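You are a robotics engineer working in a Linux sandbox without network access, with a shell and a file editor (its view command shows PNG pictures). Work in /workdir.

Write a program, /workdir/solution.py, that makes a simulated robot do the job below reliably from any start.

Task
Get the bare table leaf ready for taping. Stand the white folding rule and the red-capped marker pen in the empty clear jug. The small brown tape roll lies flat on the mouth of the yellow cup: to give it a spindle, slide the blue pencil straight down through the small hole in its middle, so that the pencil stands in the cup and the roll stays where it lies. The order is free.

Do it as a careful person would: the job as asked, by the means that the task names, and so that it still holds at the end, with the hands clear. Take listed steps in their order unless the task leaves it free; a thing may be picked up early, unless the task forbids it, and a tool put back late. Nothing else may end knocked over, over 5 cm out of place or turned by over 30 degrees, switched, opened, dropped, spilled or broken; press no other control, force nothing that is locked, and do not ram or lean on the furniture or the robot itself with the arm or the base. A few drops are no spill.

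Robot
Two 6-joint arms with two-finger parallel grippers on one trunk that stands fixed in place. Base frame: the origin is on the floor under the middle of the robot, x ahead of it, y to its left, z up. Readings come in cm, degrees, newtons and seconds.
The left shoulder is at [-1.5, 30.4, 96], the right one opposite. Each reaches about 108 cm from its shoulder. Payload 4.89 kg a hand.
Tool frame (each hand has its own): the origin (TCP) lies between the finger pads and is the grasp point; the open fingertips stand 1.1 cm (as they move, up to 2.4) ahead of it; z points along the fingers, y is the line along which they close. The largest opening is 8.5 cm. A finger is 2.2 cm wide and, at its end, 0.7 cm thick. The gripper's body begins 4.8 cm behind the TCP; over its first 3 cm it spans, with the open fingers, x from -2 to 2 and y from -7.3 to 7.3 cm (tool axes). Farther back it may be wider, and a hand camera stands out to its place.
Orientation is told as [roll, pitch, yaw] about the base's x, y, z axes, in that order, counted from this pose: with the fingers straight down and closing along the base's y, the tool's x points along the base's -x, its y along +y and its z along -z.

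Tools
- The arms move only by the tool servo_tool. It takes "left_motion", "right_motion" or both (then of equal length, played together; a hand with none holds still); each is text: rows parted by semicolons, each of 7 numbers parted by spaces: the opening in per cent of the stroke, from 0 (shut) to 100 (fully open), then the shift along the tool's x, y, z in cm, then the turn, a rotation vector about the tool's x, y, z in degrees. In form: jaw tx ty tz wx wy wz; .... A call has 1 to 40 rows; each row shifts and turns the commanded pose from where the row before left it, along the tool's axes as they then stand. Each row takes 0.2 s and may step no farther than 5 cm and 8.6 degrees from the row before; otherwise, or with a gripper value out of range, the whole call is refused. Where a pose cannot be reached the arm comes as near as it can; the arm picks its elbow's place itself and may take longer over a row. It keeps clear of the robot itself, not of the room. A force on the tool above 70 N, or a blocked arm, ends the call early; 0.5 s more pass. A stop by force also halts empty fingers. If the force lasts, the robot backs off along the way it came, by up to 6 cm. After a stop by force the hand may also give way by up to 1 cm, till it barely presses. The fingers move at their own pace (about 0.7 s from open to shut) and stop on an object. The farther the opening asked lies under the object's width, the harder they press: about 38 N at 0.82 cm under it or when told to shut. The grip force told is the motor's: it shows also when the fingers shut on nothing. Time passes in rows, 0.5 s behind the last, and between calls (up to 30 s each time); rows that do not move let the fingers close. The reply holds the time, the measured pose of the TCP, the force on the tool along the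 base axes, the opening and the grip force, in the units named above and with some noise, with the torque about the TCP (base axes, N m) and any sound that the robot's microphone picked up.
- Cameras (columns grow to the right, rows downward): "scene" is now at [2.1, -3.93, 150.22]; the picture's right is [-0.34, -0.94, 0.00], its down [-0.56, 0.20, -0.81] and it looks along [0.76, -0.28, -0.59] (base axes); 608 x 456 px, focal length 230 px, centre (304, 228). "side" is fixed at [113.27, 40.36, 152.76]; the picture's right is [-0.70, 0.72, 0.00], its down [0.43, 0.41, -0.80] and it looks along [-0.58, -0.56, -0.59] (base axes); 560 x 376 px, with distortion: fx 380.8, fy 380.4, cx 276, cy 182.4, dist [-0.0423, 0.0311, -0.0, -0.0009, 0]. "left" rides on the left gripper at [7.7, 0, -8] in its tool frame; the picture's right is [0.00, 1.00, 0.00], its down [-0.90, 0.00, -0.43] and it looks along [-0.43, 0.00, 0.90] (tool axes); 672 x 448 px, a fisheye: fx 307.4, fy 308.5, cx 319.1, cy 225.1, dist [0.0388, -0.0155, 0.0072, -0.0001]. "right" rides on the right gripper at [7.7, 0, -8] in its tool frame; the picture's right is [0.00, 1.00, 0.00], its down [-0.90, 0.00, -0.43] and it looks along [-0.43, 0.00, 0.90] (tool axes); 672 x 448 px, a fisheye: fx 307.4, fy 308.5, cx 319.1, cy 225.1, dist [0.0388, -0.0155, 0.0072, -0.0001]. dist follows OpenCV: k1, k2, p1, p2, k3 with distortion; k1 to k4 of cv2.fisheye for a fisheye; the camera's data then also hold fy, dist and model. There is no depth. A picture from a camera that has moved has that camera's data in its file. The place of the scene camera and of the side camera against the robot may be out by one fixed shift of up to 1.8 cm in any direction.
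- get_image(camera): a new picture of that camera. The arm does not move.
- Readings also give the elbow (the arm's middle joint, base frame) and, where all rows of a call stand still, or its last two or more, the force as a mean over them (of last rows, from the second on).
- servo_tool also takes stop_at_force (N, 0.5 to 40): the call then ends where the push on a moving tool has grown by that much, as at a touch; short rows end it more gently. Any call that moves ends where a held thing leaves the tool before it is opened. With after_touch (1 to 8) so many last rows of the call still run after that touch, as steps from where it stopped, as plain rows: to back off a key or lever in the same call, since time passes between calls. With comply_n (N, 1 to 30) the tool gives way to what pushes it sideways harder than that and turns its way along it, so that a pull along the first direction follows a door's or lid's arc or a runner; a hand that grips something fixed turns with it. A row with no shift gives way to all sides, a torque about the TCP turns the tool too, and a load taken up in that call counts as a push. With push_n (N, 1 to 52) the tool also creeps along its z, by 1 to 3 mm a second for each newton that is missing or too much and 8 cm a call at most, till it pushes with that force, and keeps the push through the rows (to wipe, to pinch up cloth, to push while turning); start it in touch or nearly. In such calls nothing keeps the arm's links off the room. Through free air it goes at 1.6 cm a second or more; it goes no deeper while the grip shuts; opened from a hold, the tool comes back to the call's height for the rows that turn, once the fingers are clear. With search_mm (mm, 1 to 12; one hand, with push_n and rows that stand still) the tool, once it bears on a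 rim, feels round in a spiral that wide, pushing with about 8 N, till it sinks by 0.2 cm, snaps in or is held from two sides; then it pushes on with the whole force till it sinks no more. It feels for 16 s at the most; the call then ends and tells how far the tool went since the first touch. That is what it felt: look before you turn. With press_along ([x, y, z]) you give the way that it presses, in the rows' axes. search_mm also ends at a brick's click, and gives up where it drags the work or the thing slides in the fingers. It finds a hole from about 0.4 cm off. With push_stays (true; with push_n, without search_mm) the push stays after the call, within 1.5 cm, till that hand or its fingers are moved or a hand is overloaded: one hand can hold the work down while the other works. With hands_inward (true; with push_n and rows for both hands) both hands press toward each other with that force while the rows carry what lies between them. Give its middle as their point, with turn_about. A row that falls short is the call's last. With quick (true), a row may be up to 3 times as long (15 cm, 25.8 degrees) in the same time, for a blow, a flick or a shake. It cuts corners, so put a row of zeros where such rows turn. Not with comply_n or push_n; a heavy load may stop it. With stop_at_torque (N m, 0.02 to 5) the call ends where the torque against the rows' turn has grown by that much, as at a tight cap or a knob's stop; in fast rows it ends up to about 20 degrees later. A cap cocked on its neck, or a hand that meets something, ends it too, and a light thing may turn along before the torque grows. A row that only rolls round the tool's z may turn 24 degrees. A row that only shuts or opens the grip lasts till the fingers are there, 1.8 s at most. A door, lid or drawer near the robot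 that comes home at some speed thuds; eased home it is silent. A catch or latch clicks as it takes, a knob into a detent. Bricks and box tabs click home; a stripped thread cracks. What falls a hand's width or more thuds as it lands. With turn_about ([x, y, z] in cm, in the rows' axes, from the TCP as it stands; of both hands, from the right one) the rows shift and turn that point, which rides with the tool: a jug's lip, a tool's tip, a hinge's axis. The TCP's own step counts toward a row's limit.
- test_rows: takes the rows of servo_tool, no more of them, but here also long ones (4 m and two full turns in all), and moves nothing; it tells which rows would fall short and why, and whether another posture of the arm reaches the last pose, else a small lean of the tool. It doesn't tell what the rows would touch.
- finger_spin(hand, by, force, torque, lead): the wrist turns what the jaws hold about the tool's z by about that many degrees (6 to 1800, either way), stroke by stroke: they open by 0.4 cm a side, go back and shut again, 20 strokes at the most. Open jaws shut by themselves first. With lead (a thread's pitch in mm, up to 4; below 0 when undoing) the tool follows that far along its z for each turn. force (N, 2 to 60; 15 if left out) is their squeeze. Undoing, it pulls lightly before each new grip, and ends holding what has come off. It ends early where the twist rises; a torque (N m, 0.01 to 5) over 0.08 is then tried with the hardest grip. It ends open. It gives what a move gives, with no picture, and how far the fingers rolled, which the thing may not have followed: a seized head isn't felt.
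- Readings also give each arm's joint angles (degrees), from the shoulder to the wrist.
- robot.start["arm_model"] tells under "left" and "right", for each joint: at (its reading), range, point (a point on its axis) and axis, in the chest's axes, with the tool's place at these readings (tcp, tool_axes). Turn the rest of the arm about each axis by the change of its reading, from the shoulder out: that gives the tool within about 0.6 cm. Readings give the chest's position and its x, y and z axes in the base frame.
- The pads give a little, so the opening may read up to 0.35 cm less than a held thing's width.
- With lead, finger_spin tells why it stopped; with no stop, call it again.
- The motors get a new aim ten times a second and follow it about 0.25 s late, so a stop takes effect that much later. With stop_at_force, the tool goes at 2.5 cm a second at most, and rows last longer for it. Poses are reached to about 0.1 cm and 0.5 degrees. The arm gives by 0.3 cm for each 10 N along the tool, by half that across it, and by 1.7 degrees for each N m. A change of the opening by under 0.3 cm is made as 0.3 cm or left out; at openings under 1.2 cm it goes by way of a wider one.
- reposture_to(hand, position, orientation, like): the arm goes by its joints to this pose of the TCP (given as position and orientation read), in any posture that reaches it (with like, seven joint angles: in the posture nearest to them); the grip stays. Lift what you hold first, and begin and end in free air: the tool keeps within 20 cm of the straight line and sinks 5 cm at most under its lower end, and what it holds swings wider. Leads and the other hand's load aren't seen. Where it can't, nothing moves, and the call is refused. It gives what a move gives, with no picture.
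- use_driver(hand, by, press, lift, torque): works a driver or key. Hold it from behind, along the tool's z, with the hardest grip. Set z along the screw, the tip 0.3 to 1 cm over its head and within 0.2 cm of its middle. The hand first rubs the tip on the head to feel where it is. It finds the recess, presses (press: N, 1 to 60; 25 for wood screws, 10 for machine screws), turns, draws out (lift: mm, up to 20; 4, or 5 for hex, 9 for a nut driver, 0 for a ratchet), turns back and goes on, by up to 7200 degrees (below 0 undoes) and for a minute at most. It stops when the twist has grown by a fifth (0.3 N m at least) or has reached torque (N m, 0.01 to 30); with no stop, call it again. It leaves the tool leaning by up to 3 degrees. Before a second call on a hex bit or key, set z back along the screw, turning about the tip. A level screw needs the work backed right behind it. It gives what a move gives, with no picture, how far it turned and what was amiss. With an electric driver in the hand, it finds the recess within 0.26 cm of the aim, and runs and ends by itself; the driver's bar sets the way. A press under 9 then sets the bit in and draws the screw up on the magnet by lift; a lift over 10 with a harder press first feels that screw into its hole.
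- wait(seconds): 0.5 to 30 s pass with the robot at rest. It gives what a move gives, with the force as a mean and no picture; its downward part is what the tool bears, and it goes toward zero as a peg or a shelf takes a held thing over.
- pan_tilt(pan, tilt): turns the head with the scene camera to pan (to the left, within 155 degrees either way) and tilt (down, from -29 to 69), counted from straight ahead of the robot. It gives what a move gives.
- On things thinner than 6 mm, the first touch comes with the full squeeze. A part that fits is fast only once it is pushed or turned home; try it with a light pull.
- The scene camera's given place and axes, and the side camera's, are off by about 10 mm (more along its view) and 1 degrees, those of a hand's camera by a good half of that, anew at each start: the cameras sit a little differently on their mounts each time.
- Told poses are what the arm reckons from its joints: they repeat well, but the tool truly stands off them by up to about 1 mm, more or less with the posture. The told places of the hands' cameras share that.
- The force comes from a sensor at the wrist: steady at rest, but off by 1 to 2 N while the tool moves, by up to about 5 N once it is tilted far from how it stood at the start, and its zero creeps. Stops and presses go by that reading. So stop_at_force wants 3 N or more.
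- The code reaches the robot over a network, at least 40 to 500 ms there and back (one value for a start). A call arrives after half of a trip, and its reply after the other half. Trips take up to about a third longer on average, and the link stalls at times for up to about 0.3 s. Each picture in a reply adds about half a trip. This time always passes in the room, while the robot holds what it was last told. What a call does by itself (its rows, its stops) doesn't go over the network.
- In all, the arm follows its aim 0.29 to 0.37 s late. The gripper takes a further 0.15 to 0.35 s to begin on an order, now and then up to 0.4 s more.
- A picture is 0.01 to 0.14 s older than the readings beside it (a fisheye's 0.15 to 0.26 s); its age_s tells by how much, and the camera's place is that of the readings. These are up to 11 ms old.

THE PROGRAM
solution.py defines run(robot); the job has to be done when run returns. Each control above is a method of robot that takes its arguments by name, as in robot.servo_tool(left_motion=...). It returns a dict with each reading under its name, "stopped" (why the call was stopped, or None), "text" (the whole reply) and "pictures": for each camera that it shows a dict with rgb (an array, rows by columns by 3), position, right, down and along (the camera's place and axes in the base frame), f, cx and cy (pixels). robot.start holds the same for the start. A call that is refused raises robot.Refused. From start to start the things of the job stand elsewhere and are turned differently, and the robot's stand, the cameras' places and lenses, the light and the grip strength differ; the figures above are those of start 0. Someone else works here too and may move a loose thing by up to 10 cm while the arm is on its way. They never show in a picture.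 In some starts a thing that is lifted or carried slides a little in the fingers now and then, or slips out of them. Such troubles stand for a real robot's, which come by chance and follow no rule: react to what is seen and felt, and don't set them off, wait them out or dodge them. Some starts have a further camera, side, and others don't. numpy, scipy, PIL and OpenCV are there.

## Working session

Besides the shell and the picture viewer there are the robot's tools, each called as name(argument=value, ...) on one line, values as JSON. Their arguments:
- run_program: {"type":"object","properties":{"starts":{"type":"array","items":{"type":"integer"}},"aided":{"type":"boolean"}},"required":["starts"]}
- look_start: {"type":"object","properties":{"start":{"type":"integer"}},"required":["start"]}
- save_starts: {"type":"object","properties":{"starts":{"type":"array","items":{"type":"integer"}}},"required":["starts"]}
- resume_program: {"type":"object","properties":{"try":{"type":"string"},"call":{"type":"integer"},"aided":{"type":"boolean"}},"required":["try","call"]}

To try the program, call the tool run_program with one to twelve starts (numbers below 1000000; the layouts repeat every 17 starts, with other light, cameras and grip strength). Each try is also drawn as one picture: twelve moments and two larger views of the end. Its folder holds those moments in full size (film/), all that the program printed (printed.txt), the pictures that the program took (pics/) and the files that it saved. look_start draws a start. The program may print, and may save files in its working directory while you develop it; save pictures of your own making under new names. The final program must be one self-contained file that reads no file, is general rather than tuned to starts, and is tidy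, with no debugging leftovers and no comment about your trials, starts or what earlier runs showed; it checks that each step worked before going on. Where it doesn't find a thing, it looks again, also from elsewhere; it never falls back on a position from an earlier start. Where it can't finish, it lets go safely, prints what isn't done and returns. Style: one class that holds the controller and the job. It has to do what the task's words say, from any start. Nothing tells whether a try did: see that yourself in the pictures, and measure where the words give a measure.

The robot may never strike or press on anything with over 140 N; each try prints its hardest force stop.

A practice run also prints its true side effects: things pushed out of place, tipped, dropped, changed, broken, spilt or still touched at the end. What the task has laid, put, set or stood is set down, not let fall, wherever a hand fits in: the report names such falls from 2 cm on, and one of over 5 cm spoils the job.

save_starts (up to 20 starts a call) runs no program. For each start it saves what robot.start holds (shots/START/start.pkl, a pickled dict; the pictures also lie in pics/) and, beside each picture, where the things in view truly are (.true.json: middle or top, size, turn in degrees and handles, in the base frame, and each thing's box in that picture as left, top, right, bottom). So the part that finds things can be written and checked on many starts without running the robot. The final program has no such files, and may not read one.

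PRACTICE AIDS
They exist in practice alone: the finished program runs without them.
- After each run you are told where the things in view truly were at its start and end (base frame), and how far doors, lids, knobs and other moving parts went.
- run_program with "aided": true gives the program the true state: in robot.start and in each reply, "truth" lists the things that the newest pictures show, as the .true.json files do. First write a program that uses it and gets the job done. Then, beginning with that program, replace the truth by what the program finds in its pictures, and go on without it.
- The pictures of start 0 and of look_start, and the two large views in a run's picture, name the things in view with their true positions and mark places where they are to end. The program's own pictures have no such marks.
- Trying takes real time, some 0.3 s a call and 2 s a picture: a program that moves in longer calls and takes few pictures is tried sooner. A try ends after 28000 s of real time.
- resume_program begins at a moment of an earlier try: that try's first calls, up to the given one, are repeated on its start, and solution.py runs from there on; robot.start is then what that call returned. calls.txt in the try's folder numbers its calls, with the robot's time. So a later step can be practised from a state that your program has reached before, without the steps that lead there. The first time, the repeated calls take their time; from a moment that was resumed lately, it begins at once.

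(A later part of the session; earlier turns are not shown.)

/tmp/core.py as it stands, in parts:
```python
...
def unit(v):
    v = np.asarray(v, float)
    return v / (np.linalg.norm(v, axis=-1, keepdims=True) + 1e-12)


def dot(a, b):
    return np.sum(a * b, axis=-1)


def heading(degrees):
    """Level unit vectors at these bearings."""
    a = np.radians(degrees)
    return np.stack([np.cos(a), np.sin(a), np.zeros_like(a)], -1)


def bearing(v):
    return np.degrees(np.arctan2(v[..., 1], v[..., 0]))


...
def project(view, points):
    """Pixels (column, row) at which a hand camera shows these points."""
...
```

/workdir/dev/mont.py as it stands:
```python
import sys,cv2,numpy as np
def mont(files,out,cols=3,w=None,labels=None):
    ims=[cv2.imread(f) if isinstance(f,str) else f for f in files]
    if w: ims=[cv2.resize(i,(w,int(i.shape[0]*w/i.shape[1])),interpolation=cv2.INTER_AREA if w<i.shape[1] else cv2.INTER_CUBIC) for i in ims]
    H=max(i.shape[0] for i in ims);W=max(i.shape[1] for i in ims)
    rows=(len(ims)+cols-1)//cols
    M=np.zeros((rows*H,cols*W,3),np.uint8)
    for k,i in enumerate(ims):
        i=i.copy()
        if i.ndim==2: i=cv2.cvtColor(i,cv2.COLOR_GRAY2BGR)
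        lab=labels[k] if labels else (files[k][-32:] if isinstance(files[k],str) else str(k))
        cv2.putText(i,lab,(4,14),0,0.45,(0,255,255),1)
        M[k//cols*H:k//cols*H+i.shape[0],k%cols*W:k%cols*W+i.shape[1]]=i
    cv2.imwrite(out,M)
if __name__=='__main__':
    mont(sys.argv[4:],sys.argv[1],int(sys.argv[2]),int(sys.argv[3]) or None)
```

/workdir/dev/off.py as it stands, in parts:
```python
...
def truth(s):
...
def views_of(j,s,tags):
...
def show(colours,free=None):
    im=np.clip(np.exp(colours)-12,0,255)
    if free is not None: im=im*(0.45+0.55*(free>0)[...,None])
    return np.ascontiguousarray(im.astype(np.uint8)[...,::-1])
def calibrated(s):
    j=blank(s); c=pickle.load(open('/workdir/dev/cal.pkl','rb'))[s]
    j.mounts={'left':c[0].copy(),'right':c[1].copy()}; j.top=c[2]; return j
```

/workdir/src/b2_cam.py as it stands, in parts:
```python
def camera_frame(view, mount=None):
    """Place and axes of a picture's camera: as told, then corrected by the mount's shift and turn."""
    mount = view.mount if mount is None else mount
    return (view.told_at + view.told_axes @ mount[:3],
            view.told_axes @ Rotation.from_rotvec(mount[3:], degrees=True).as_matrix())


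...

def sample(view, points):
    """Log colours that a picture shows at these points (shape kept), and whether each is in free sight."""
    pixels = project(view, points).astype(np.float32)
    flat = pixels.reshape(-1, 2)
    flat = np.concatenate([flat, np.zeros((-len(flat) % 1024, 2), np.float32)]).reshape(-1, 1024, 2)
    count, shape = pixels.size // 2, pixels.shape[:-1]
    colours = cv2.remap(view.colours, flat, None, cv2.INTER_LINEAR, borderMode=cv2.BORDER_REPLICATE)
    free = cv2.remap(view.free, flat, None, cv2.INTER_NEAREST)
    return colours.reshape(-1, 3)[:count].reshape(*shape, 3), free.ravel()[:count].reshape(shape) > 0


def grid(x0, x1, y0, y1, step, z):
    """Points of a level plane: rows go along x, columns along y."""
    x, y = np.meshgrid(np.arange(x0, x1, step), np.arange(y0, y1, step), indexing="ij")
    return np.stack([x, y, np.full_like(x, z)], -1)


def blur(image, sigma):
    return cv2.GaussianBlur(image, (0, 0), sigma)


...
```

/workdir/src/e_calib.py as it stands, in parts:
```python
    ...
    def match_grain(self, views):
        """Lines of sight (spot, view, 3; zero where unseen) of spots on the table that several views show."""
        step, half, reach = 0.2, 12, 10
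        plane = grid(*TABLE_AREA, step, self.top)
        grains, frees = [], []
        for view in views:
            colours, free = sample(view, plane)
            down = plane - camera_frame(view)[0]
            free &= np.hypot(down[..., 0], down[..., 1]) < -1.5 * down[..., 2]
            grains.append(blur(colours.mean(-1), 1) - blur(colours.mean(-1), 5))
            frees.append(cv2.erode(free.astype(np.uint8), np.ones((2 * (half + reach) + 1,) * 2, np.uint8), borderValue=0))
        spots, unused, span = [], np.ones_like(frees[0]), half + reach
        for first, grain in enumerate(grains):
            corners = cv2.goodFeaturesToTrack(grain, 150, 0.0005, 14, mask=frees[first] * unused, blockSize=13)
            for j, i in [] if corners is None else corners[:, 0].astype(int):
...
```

View /tmp/a.png

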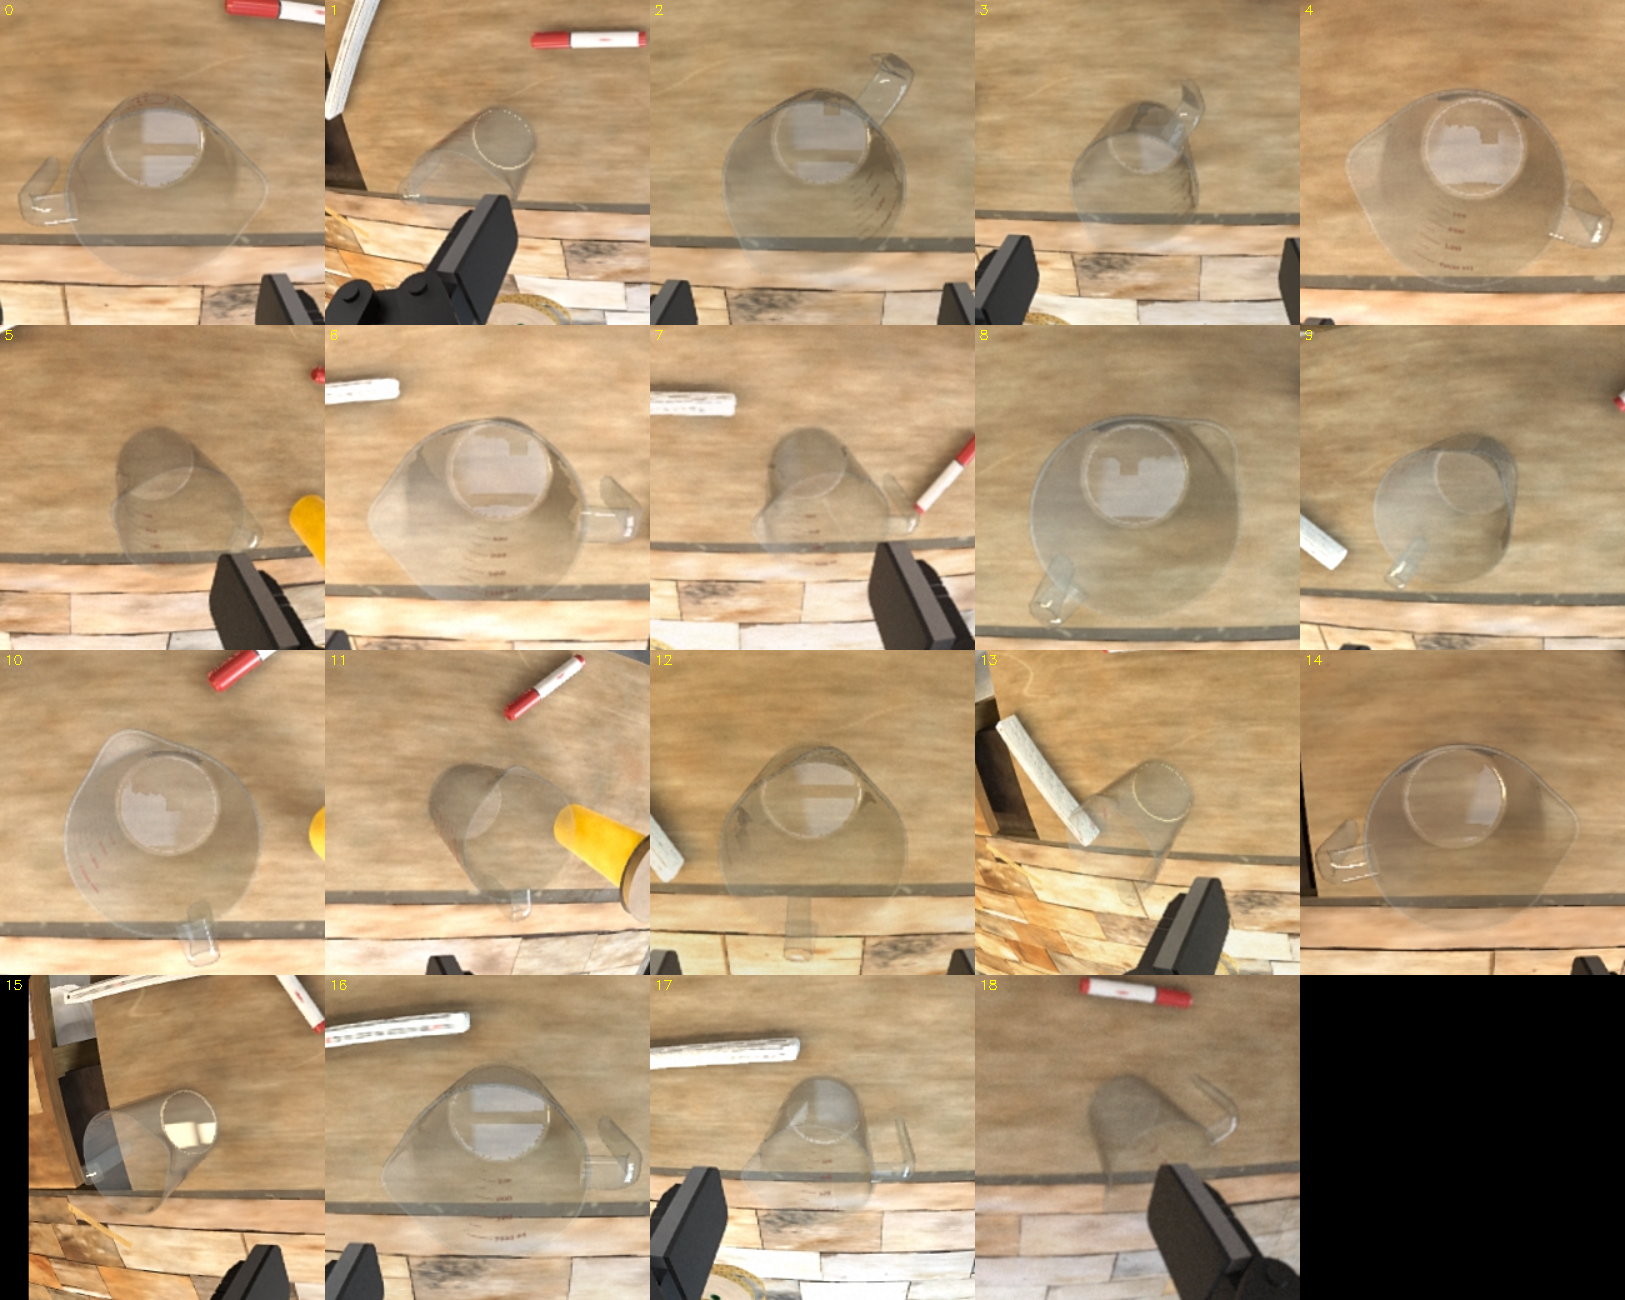

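```bash
cd /workdir/dev; cat > t7.py <<'E'
from off import *
ims=[]
for s in (0,1,3,5,8,9,11,13,14,16):
    j=calibrated(s); T=truth(s)
    for tag,n,z in (('wetting cup','cup',18.1),):
        W=views_of(j,s,[tag])+views_of(j,s,['survey'])[3:4]
        for v in W:
            c=project(v,T[n].at+z*Z).astype(int); im=show(v.colours)
            for r in (0.9,1.1,4.9):
              for q in project(v,T[n].at+z*Z+r*heading(np.arange(0,360,45.))): cv2.circle(im,tuple(np.round(q).astype(int)),0,(0,0,255),-1)
            im=cv2.copyMakeBorder(im,300,300,300,300,0)
            ims.append(cv2.resize(im[c[1]+300-110:c[1]+300+110,c[0]+300-110:c[0]+300+110],None,fx=1.45,fy=1.45))
mont(ims,'/tmp/a.png',5)
E
python3 t7.py
```

```text
(no output)
```

View /tmp/a.png

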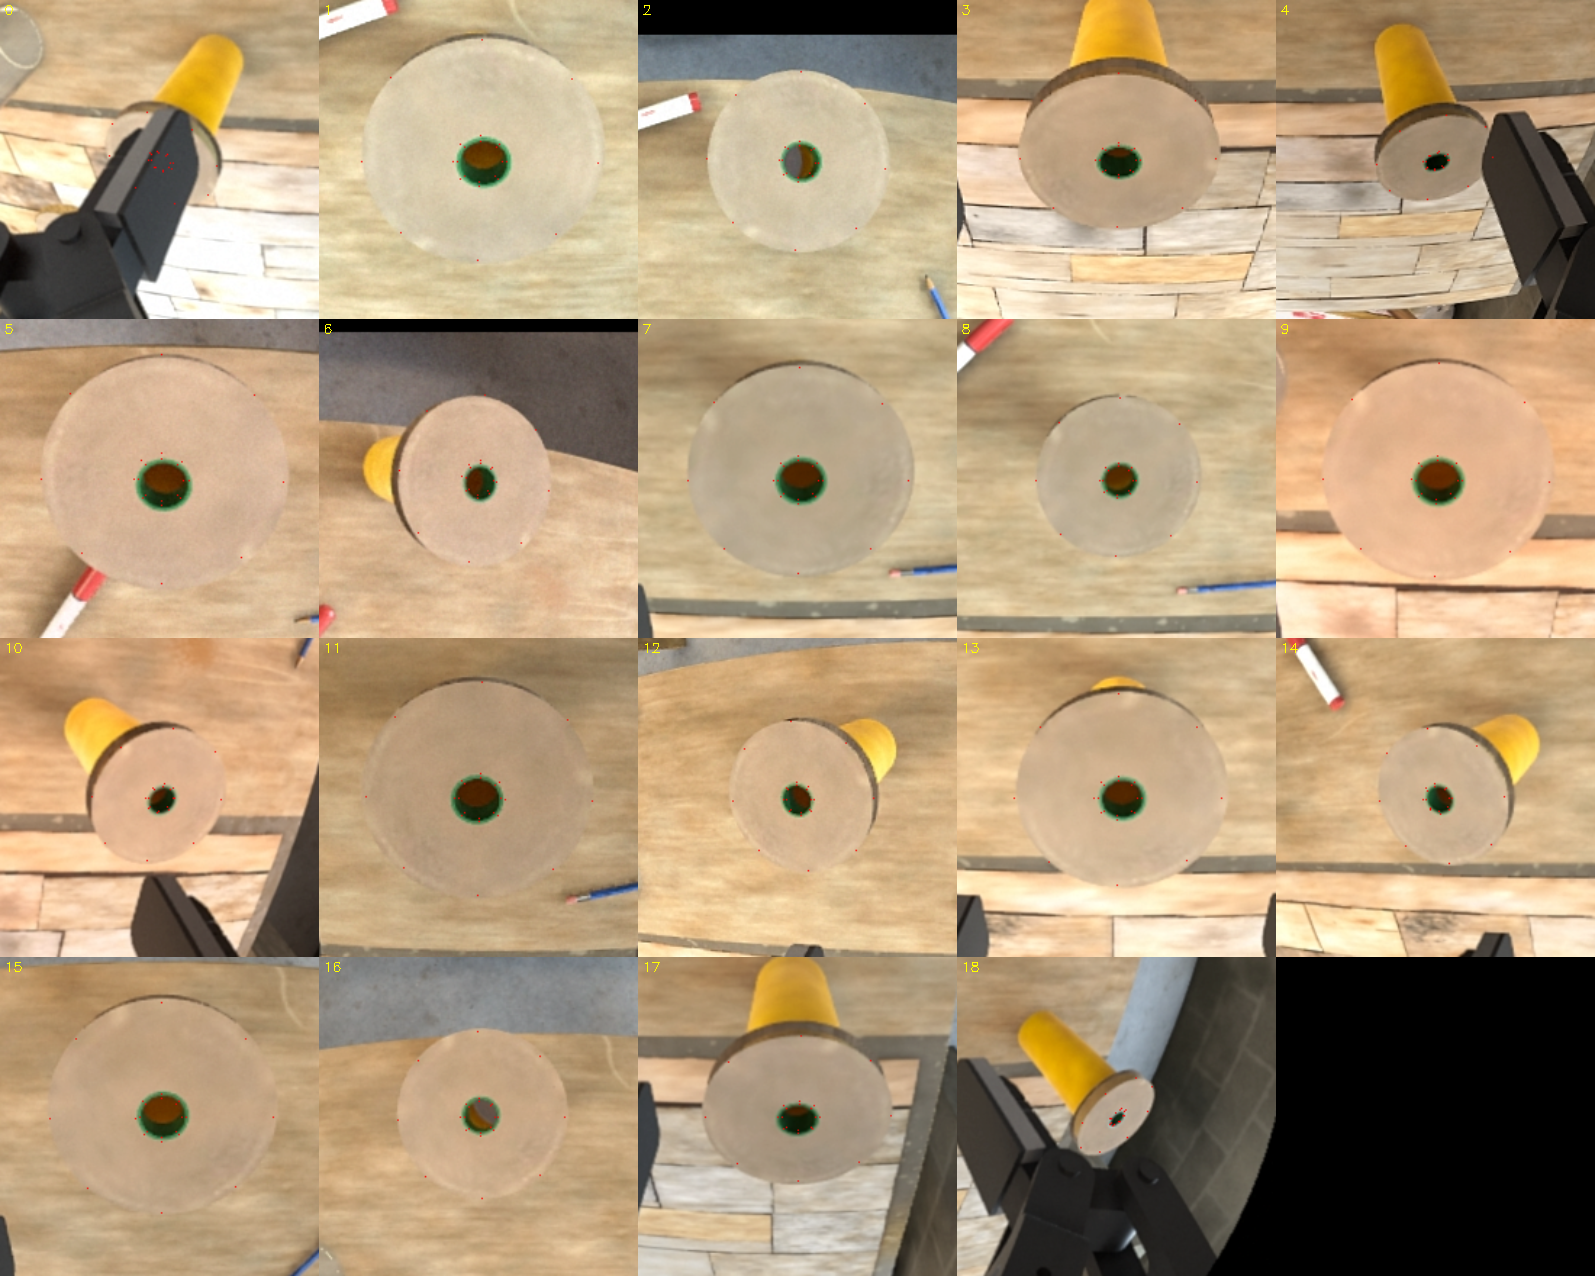

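```bash
cd /workdir; cat > src/a_head.py <<'E'
"""Stand the marker and the folding rule in the jug, and slide the pencil through the tape roll.

Lengths are in cm and angles in degrees, in the base frame unless a comment says otherwise.
"""
from types import SimpleNamespace

import cv2
import numpy as np
from scipy.optimize import least_squares
from scipy.spatial.transform import Rotation, Slerp

X, Y, Z = np.eye(3)
FINGERS_DOWN = np.diag([-1.0, 1.0, -1.0])
SIDE = {"left": -1.0, "right": 1.0}
OTHER = {"left": "right", "right": "left"}
STROKE = 8.5
PAD_HALF_WIDTH = 1.1
TABLE_AREA = (35.0, 110.0, -85.0, 85.0)      # x and y range within reach that is searched

# Weights on log red, green and blue that tell a colour from the wood; a clear step gives about 1.
BLUE, RED, WHITE, YELLOW, GLASS, DARK = np.array(
    [(-1.2, 0, 1.2), (1.8, -1.8, 0), (-0.6, 0, 3.0), (1.5, 0, -1.5), (-14, 0, 14), (-1.5, 0, 0)], np.float32)

# The things, as measured. Heights count from the table top. A rod's coloured bands (from, to, colour)
# count from its middle toward its head: the marker's cap or the pencil's point.
RODS = {
    "marker": SimpleNamespace(
        length=13.6, width=1.8, height=1.8, round=True,
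        bands=((-6.8, -6.05, RED), (-6.05, 1.9, WHITE), (2.1, 6.8, RED))),
    "rule": SimpleNamespace(
        length=23.5, width=1.7, height=3.4, round=False, bands=((-11.75, 11.75, WHITE),)),
    "pencil": SimpleNamespace(
        length=17.4, width=0.75, height=0.75, round=True, bands=((-6.3, 7.3, BLUE),)),
}
JUG = SimpleNamespace(foot=4.75, rim=5.75, height=14.5, floor=0.7, handle=9.9)
CUP = SimpleNamespace(foot=3.0, radius=3.4, floor=0.7)
ROLL = SimpleNamespace(radius=4.9, bottom=16.5, top=18.1, core=1.1, hole=0.9)
E
python3 - <<'E'
import re
p='/workdir/src/b2_cam.py'; s=open(p).read()
old=s[s.index('def sample('):s.index('def grid(')]
new='''def sample(view, pixels):
    """Log colours that a picture shows at these pixels (shape kept), and whether each is in free sight."""
    flat = pixels.reshape(-1, 2).astype(np.float32)
    flat = np.concatenate([flat, np.zeros((-len(flat) % 1024, 2), np.float32)]).reshape(-1, 1024, 2)
    count, shape = pixels.size // 2, pixels.shape[:-1]
    colours = cv2.remap(view.colours, flat, None, cv2.INTER_LINEAR, borderMode=cv2.BORDER_REPLICATE)
    free = cv2.remap(view.free, flat, None, cv2.INTER_NEAREST)
    return colours.reshape(-1, 3)[:count].reshape(*shape, 3), free.ravel()[:count].reshape(shape) > 0


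'''
open(p,'w').write(s.replace(old,new))
p='/workdir/src/e_calib.py'; s=open(p).read()
open(p,'w').write(s.replace("sample(view, plane)","sample(view, project(view, plane))"))
E
cat > src/b3_outline.py <<'E'


def edge_match(view, points, inward, colours, weights=1.0, reaches=(1.2, 3.0)):
    """How well a picture steps to these colours across outlines (..., point, 3), and how much of them is in sight.

    Both come as sums over an outline's points; inward leads to the coloured side.
    """
    pixels = project(view, points)
    normal = unit(project(view, points + 0.01 * inward) - pixels)
    shades, free = sample(view, pixels + np.multiply.outer([reaches, np.negative(reaches)], normal))
    seen = free.all((0, 1)) * weights
    return np.stack([dot(np.tanh(dot(shades[0] - shades[1], colours)).mean(0), seen), seen.sum(-1)])


def across_sight(view, points, tangents, toward):
    """Unit vectors square to the line of sight and to an outline, on the side that toward gives."""
    normal = unit(np.cross(tangents, points - camera_frame(view)[0]))
    return normal * np.sign(dot(normal, toward))[..., None]


def rod_match(view, name, middle, along, across):
    """edge_match of a rod's sides and of the ends of its bands, for poses (..., 3); across is its width's way."""
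    rod = RODS[name]
    middle, along, across = (np.asarray(v)[..., None, :] for v in (middle, along, across))

    def to_surface(way):
        if rod.round:
            return way * rod.width / 2
        up = np.cross(along, across)
        return way * (np.abs(dot(way, across)) * rod.width + np.abs(dot(way, up)) * rod.height)[..., None] / 2

    marks = [(at, colour) for a, b, colour in rod.bands for at in np.arange(a + 0.4, b - 0.2, 0.8)]
    ends = [(at, way, colour) for a, b, colour in rod.bands for at, way in ((a, 1), (b, -1))]
    (marks, side_colours), (ends, ways, end_colours) = (map(np.array, zip(*part)) for part in (marks, ends))
    sight = middle - camera_frame(view)[0]
    side = unit(np.cross(along, sight))
    facing = np.cross(along, side)
    stations, rings = middle + marks[:, None] * along, middle + ends[:, None] * along
    forward = across_sight(view, rings, side, along) * ways[:, None]
    near_end = (np.abs(ends) > rod.length / 2 - 0.1) & (dot(facing, forward) > 0)
    rings = rings + np.where(near_end, -1, 1)[..., None] * to_surface(facing)
    sideways = np.broadcast_to(side, stations.shape)
    points = [stations + to_surface(side), stations - to_surface(side)]
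    points += [rings + share * to_surface(side) for share in (-0.4, 0, 0.4)]
    return edge_match(view, np.concatenate(points, -2), np.concatenate([-sideways, sideways] + [forward] * 3, -2),
                      np.concatenate([side_colours] * 2 + [end_colours] * 3))


def flank_match(view, foot, radii, heights, colour):
    """edge_match of the two flanks of an upright round body that has these radii at these heights."""
    away = (camera_frame(view)[0] - foot)[..., None, :]
    slope = (radii[-1] - radii[0]) / (heights[-1] - heights[0])
    share = (radii[0] + slope * (away[..., 2] - heights[0])) / np.hypot(away[..., 0], away[..., 1])
    spread = np.degrees(np.arccos(np.minimum(share, 1)))
    total = 0
    for out in (heading(bearing(away) + spread), heading(bearing(away) - spread)):
        points = foot[..., None, :] + radii[:, None] * out + heights[:, None] * Z
        total = total + edge_match(view, points, across_sight(view, points, Z + slope * out, -out), colour, share < 1)
    return total


def jug_match(view, foot):
    """edge_match of the jug's rim, foot and flanks; every layer of its wall greys what lies behind."""
    out = heading(np.arange(0, 360, 10.0))
    wall = (JUG.rim - JUG.foot) * out + JUG.height * Z
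    rim, base = (foot[..., None, :] + JUG.foot * out + share * wall for share in (1, 0))
    inward = across_sight(view, base, np.cross(Z, out), -out)
    return (edge_match(view, rim, across_sight(view, rim, np.cross(Z, out), -wall), GLASS)
            + edge_match(view, base, inward, GLASS, dot(inward, wall) > 0)
            + flank_match(view, foot, np.linspace(JUG.foot, JUG.rim, 12)[1:-1], np.linspace(0, JUG.height, 12)[1:-1], GLASS))


def handle_match(view, foot, bearings):
    """edge_match of the sides of the jug's handle, if it stands out at these bearings."""
    out = heading(bearings)[..., None, :]
    side = np.cross(Z, out)
    reach = np.array([6.5, 7.3, 8.1, 8.9, 9.7] + [JUG.handle + 0.4] * 6)[:, None]
    height = np.array([12.7] * 5 + [11.5, 10, 8.5, 7, 5.5, 4])[:, None]
    spine, total = foot + reach * out + height * Z, 0
    for way in (side, -side):
        points = spine + 0.85 * way
        total = total + edge_match(view, points, across_sight(view, points, np.where(height > 12, out, Z), -way), GLASS)
    return total


def hole_match(view, middle):
    """edge_match of the dark core of the tape roll."""
    out = heading(np.arange(0, 360, 15.0))
    return edge_match(view, middle[..., None, :] + ROLL.core * out, -out, DARK)


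def cup_match(view, foot):
    """edge_match of the yellow cup's flanks and of the roll's core above it."""
    flanks = flank_match(view, foot, np.linspace(CUP.foot, CUP.radius, 12)[:6], np.linspace(0.5, ROLL.bottom, 12)[:6], YELLOW)
    return flanks + hole_match(view, foot + ROLL.top * Z)


def best_fit(match, views, start, spread):
    """The parameters near start that match the views best, and the share of the outline that then matches."""
    def total(tried):
        return sum(match(view, tried) for view in views)

    random = np.random.default_rng(0)
    best, scatter = np.asarray(start, float), np.diag(np.square(spread))
    for _ in range(9):
        tried = np.vstack([best, random.multivariate_normal(best, scatter, 100)])
        elite = tried[np.argsort(-total(tried)[0])[:10]]
        best, scatter = elite[0], 0.25 * scatter + 0.6 * (elite - elite[0]).T @ (elite - elite[0]) / len(elite)
    score, seen = total(best[None])[:, 0]
    return best, score / max(seen, 24)


def peaks(scores, count, apart):
    """Cells of the highest scores of a map, at least so many cells apart."""
    scores, found = scores.astype(np.float32), []
    for _ in range(count):
        i, j = np.unravel_index(scores.argmax(), scores.shape)
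        found.append((i, j))
        cv2.circle(scores, (int(j), int(i)), int(apart), -1e9, -1)
    return found
E
cat > src/f_find.py <<'E'

    # ------------------------------------------------------------------ finding things

    @staticmethod
    def area_round(point, reach):
        return point[0] - reach, point[0] + reach, point[1] - reach, point[1] + reach

    @staticmethod
    def top_view(views, plane):
        """The log colours of a level plane: the middle one of what the views show at each point."""
        layers = []
        for view in views:
            colours, free = sample(view, project(view, plane))
            if free.any():
                layers.append(np.where(free[..., None], colours - np.median(colours[free], 0), np.inf))
        layers = np.sort(layers + [np.full(plane.shape, np.inf)], 0)
        count = np.isfinite(layers).sum(0, keepdims=True)
        middle = np.take_along_axis(layers, np.maximum(count - 1, 0) // 2, 0) + np.take_along_axis(layers, count // 2, 0)
        return np.where(count > 0, middle / 2, 0)[0].astype(np.float32)

    def rod_guesses(self, name, views, area):
        """Places (x, y, bearing) where a stripe of the rod's colours and length lies on the table."""
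        rod, step = RODS[name], 0.3
        plane = grid(*area, step, self.top + rod.height / 2)
        image = blur(self.top_view(views, plane), 0.7)
        best, bearings = np.full(plane.shape[:2], -9.0), np.zeros(plane.shape[:2])
        cells = np.stack(np.meshgrid(*map(np.arange, plane.shape[1::-1])), -1).astype(np.float32)

        def shifted(values, by):
            return cv2.remap(values, cells + np.float32(by[1::-1] / step), None, cv2.INTER_LINEAR)

        def mean_along(values, a, b, along):
            return np.mean([shifted(values, at * along) for at in np.linspace(a, b, int(b - a) + 2)], 0)

        for angle in np.arange(0, 180, 4.0):
            along, side = heading(angle), heading(angle + 90) * (rod.height / 2 + 0.9)
            stripes = []
            for _, _, colour in rod.bands:
                shade = image @ colour
                stripes.append(np.tanh(shade - np.maximum(shifted(shade, side), shifted(shade, -side))))
            for way in (1, -1) if rod.round else (1,):
                score = sum(mean_along(stripe, a + 0.3, b - 0.3, way * along) * (b - a)
                            for stripe, (a, b, _) in zip(stripes, rod.bands))
                for stripe, at in ((stripes[0], rod.bands[0][0] - 2.5), (stripes[-1], rod.bands[-1][1] + 2.5)):
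                    score -= 2 * np.maximum(mean_along(stripe, at - 1.5, at + 1.5, way * along), 0)
                bearings[score > best] = bearing(way * along)
                best = np.maximum(best, score)
        return [(*plane[i, j, :2], bearings[i, j]) for i, j in peaks(best, 3, 6 / step)]

    def lying_pose(self, name, place, flat):
        """Middle, axis and the width's way of a rod that lies at place (x, y, bearing); flat: on its wide face."""
        rod, along = RODS[name], heading(place[..., 2])
        middle = place * (X + Y) + (self.top + (rod.width if flat else rod.height) / 2) * Z
        return middle, along, np.broadcast_to(Z, along.shape) if flat else np.cross(Z, along)

    def find_rod(self, name, views, area=TABLE_AREA):
        """The rod where it lies on the table, or None."""
        fits = []
        for guess in self.rod_guesses(name, views, area):
            for flat in (False,) if RODS[name].round else (False, True):
                place, quality = best_fit(lambda view, p: rod_match(view, name, *self.lying_pose(name, p, flat)),
                                          self.nearest(views, np.append(guess[:2], self.top)), guess, (0.5, 0.5, 2.0))
                fits.append((quality, place, flat))
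        quality, place, flat = max(fits, key=lambda fit: fit[0])
        at, along, across = self.lying_pose(name, place, flat)
        return SimpleNamespace(at=at, along=along, across=across, quality=quality, fits=fits)

    @staticmethod
    def nearest(views, point):
        """The few views that show a point from closest by."""
        showing = [view for view in views if sample(view, project(view, point))[1]]
        return sorted(showing or views, key=lambda view: np.linalg.norm(view.told_at - point))[:5]

    def find_upright(self, match, views, area):
        """Where a round thing stands on the table, and how well it matches there."""
        step = 0.6
        plane = grid(*area, step, self.top)
        scores = np.zeros(plane.shape[:2])
        for view in views:
            near = np.linalg.norm((plane - view.told_at)[..., :2], axis=-1) < 26
            if near.any():
                scores[near] += match(view, plane[near])[0]
        fits = [best_fit(lambda view, p: match(view, p @ [X, Y] + self.top * Z), self.nearest(views, plane[cell]),
                         plane[cell][:2], (0.4, 0.4)) for cell in peaks(scores, 4, 2 / step)]
        place, quality = max(fits, key=lambda fit: fit[1])
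        return SimpleNamespace(at=np.append(place, self.top), quality=quality, fits=fits)
E
cd dev; cat > t8.py <<'E'
from off import *
for s in map(int,sys.argv[1:]) if len(sys.argv)>1 else range(17):
    j=calibrated(s); V=views_of(j,s,['survey']); T=truth(s); out='%2d '%s
    for n in RODS:
        t0=time.time(); r=j.find_rod(n,V); t=T[n]; e=r.at-t.at
        q=sorted([f[0] for f in r.fits],reverse=True)
        out+='| %s al%5.2f lat%5.2f z%4.1f ang%6.1f q%.2f/%.2f %.1fs'%(n[0],e@t.along,e@np.cross(Z,t.along),e[2],(bearing(r.along)-bearing(t.along)+90)%(360 if n!='rule' else 180)-90,q[0],q[1],time.time()-t0)
    for n,m in (('jug',jug_match),('cup',cup_match)):
        t0=time.time(); r=j.find_upright(m,V,TABLE_AREA); e=r.at-T[n].at
        q=sorted([f[1] for f in r.fits],reverse=True)
        out+='| %s %5.2f %5.2f q%.2f/%.2f %.1fs'%(n[0],e[0],e[1],q[0],q[1],time.time()-t0)
        if n=='jug':
            b=np.arange(0,360,3.); sc=sum(handle_match(v,r.at,b) for v in j.nearest(V,r.at)); k=sc[0].argmax()
            d=np.abs((b-b[k]+180)%360-180)
            out+=' h%4.0f %.2f/%.2f'%((b[k]-T[n].handle+180)%360-180,sc[0][k]/sc[1][k],sc[0][d>20].max()/sc[1][k])
    print(out,flush=True)
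E
export OMP_NUM_THREADS=1 OPENBLAS_NUM_THREADS=1; python3 t8.py 0 1 2 3 4 5 6 7 8 > /tmp/o1 2>&1 & sleep 1; python3 t8.py 9 10 11 12 13 14 15 16 > /tmp/o2 2>&1; wait; cat /tmp/o1 /tmp/o2
```

```text
 0 | m al 0.05 lat 0.13 z 0.1 ang   0.2 q0.83/0.19 3.1s| r al 0.16 lat-0.09 z 0.1 ang  -0.7 q0.95/0.95 2.4s| p al 1.17 lat-0.02 z 0.0 ang 180.0 q0.69/0.60 3.0s| j  0.25 -0.58 q0.36/0.22 2.3s h   5 0.29/0.12| c  0.04 -0.09 q0.81/0.09 0.8s
 1 | m al-0.09 lat 0.23 z 0.0 ang  -0.9 q0.67/0.28 3.3s| r al 0.01 lat-0.17 z 0.0 ang   0.2 q0.95/0.95 2.2s| p al 0.88 lat-0.07 z 0.0 ang 179.8 q0.73/0.73 2.6s| j -0.20  0.72 q0.34/0.28 2.0s h  -4 0.11/0.11| c  0.02  0.12 q0.64/0.10 0.8s
 2 | m al-0.23 lat-0.11 z 0.1 ang  -0.4 q0.73/0.28 3.1s| r al-0.19 lat 0.11 z 0.1 ang  -0.4 q0.94/0.78 2.3s| p al 0.09 lat 0.15 z 0.1 ang   0.3 q0.74/0.74 2.8s| j -0.45  0.83 q0.36/0.36 2.2s h -48 0.16/0.14| c -0.11  0.16 q0.59/0.10 0.8s
 3 | m al-0.07 lat 0.22 z-0.0 ang   0.1 q0.87/0.31 3.2s| r al 0.07 lat-0.07 z-0.0 ang   0.1 q0.90/0.77 2.4s| p al 0.92 lat 0.01 z-0.0 ang 179.8 q0.58/0.16 2.9s| j  0.47  0.40 q0.41/0.24 2.1s h  -8 0.16/0.16| c  0.15  0.05 q0.86/0.14 0.7s
 4 | m al-0.12 lat 0.16 z 0.0 ang  -1.1 q0.82/0.55 3.0s| r al 0.03 lat-0.26 z 0.0 ang   0.1 q0.86/0.74 2.4s| p al 0.03 lat 0.10 z-0.0 ang  -0.1 q0.75/0.75 2.7s| j  0.42  0.54 q0.26/0.23 2.0s h  -2 0.19/0.10| c  0.06 -0.03 q0.66/0.10 0.7s
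 5 | m al-0.21 lat-0.00 z-0.0 ang  -1.9 q0.64/0.24 3.3s| r al-0.07 lat-0.30 z-0.0 ang   0.2 q0.93/0.92 2.2s| p al 0.93 lat 0.26 z-0.0 ang 180.1 q0.70/0.55 3.1s| j -26.67 14.86 q0.25/0.25 2.2s h -21 0.16/0.13| c  0.20  0.04 q0.67/0.13 0.8s
 6 | m al 0.03 lat 0.09 z 0.1 ang   0.3 q0.78/0.32 3.2s| r al-0.08 lat 0.02 z 0.1 ang   0.3 q0.92/0.92 2.6s| p al 1.08 lat 0.01 z 0.1 ang 179.8 q0.53/0.46 3.0s| j -0.38  0.01 q0.41/0.22 2.0s h   2 0.17/0.14| c -0.09  0.01 q0.81/0.11 0.7s
 7 | m al 0.03 lat 0.08 z 0.1 ang  -0.7 q0.84/0.25 3.0s| r al 0.14 lat 0.05 z 0.1 ang  -0.3 q0.90/0.82 2.2s| p al-0.07 lat 0.03 z 0.0 ang  -0.2 q0.79/0.79 2.6s| j -0.33 -0.35 q0.44/0.44 2.2s h   1 0.24/0.14| c  0.16 -0.11 q0.80/0.13 0.7s
 8 | m al-0.05 lat-0.00 z-0.0 ang  -1.1 q0.81/0.20 2.9s| r al 0.10 lat-0.14 z-0.0 ang  -0.1 q0.94/0.92 1.9s| p al 0.04 lat-0.10 z-0.0 ang  -0.0 q0.78/0.60 2.2s| j  0.19 -0.51 q0.31/0.21 1.8s h   3 0.31/0.11| c  0.00  0.05 q0.70/0.12 0.7s
 9 | m al 0.03 lat 0.31 z 0.0 ang  -0.9 q0.76/0.21 3.0s| r al 0.01 lat 0.10 z 0.0 ang  -0.1 q0.91/0.81 2.6s| p al 0.14 lat 0.13 z 0.0 ang  -0.5 q0.73/0.72 2.9s| j  0.86  0.48 q0.40/0.10 2.5s h   0 0.16/0.10| c  0.09  0.05 q0.63/0.15 0.8s
10 | m al-0.07 lat 0.07 z 0.1 ang  -0.2 q0.78/0.31 3.4s| r al 0.02 lat 0.02 z 0.1 ang   0.2 q0.94/0.93 2.4s| p al-0.08 lat 0.07 z 0.1 ang  -0.2 q0.68/0.68 2.8s| j  0.06  0.50 q0.42/0.20 2.1s h-174 0.15/0.11| c -0.07 -0.00 q0.81/0.12 0.8s
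11 | m al-0.08 lat 0.16 z 0.1 ang  -0.1 q0.83/0.21 3.0s| r al61.47 lat72.45 z-0.8 ang  59.0 q0.61/0.57 2.3s| p al-0.14 lat 0.01 z 0.0 ang  -0.0 q0.77/0.75 2.8s| j  0.63  0.04 q0.35/0.27 2.2s h  40 0.13/0.11| c -0.02 -0.06 q0.68/0.11 0.8s
12 | m al 0.01 lat 0.23 z 0.1 ang  -0.3 q0.82/0.29 3.2s| r al-0.06 lat 0.11 z 0.1 ang   0.0 q0.92/0.90 2.4s| p al 1.09 lat 0.04 z 0.1 ang 180.3 q0.54/0.51 2.7s| j  0.75  0.63 q0.39/0.22 2.0s h -96 0.11/0.11| c -0.14 -0.02 q0.76/0.08 0.7s
13 | m al-0.13 lat 0.08 z 0.1 ang  -0.8 q0.89/0.27 3.0s| r al 0.24 lat-0.16 z 0.1 ang   0.7 q0.90/0.89 2.5s| p al 1.15 lat-0.03 z 0.0 ang 180.6 q0.77/0.63 2.7s| j  0.39 -0.67 q0.47/0.16 2.1s h   1 0.29/0.10| c  0.04  0.18 q0.71/0.07 0.8s
14 | m al 0.10 lat 0.05 z 0.0 ang   0.0 q0.85/0.26 3.3s| r al 0.16 lat-0.15 z 0.0 ang   0.1 q0.94/0.94 2.4s| p al-0.09 lat 0.02 z 0.0 ang  -0.4 q0.71/0.64 2.7s| j  0.22  0.86 q0.37/0.25 2.2s h  -6 0.24/0.15| c -0.08  0.09 q0.62/0.10 0.8s
15 | m al 0.02 lat 0.25 z 0.0 ang  -0.6 q0.82/0.23 3.5s| r al 0.07 lat-0.10 z 0.0 ang  -0.3 q0.89/0.79 2.4s| p al 0.16 lat-0.05 z-0.0 ang  -0.2 q0.71/0.71 2.6s| j -0.39  0.17 q0.38/0.38 2.0s h-117 0.20/0.19| c -0.10  0.09 q0.70/0.12 0.7s
16 | m al-0.10 lat 0.04 z 0.0 ang  -0.4 q0.81/0.33 3.2s| r al 0.05 lat 0.03 z 0.0 ang  -0.2 q0.93/0.74 2.1s| p al 0.90 lat-0.01 z 0.0 ang 179.6 q0.67/0.50 2.6s| j -0.09  0.44 q0.44/0.24 2.1s h -46 0.22/0.22| c  0.18 -0.10 q0.83/0.13 0.7s
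```

```bash
cd /workdir/dev; cat > t9.py <<'E'
from off import *
acc={}
for s in range(17):
    j=calibrated(s); T=truth(s); W=views_of(j,s,['measuring jug']); V=views_of(j,s,['survey'])
    d=heading(np.float64(T['jug'].handle)); n=np.cross(Z,d)
    a=np.arange(-12,12,0.05)
    for z in (0.3,12.7,14.5):
        P=T['jug'].at+a[None,:,None]*d+a[:,None,None]*n+z*Z
        for v in W+j.nearest(V,T['jug'].at)[:3]:
            c,f=sample(v,project(v,P)); g=c[...,2]-c[...,0]; l=c.mean(-1)
            e=np.stack([np.hypot(*np.gradient(blur(g,2))),np.hypot(*np.gradient(blur(l,2)))],-1)
            acc.setdefault(z,[]).append(np.where(f[...,None],np.minimum(e,[0.008,0.015]),np.nan))
    P=T['jug'].at+a[None,:,None]*d+(8-a[:,None,None])*Z
    for v in V:
        w=unit(v.told_at-T['jug'].at-7*Z)
        if abs(w@n)>0.45:
            c,f=sample(v,project(v,P)); g=c[...,2]-c[...,0]; l=c.mean(-1)
            e=np.stack([np.hypot(*np.gradient(blur(g,2))),np.hypot(*np.gradient(blur(l,2)))],-1)
            acc.setdefault('side',[]).append(np.where(f[...,None],np.minimum(e,[0.008,0.015]),np.nan))
ims=[]
for k in (0,1):
  for z in acc:
    m=np.nanmean(acc[z],0)[...,k]; m=np.clip((m-np.nanpercentile(m,2))/(np.nanmax(m)-np.nanpercentile(m,2))*255,0,255).astype(np.uint8); m=cv2.cvtColor(m,cv2.COLOR_GRAY2BGR)
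    for t in range(0,480,20):
        for u in range(0,480,20): cv2.circle(m,(t,u),1 if t==240 or u==240 else 0,(0,0,255),-1)
    ims.append(m)
mont(ims,'/tmp/a.png',4)
E
python3 t9.py 2>&1 | tail -3
```

```text
(no output)
```

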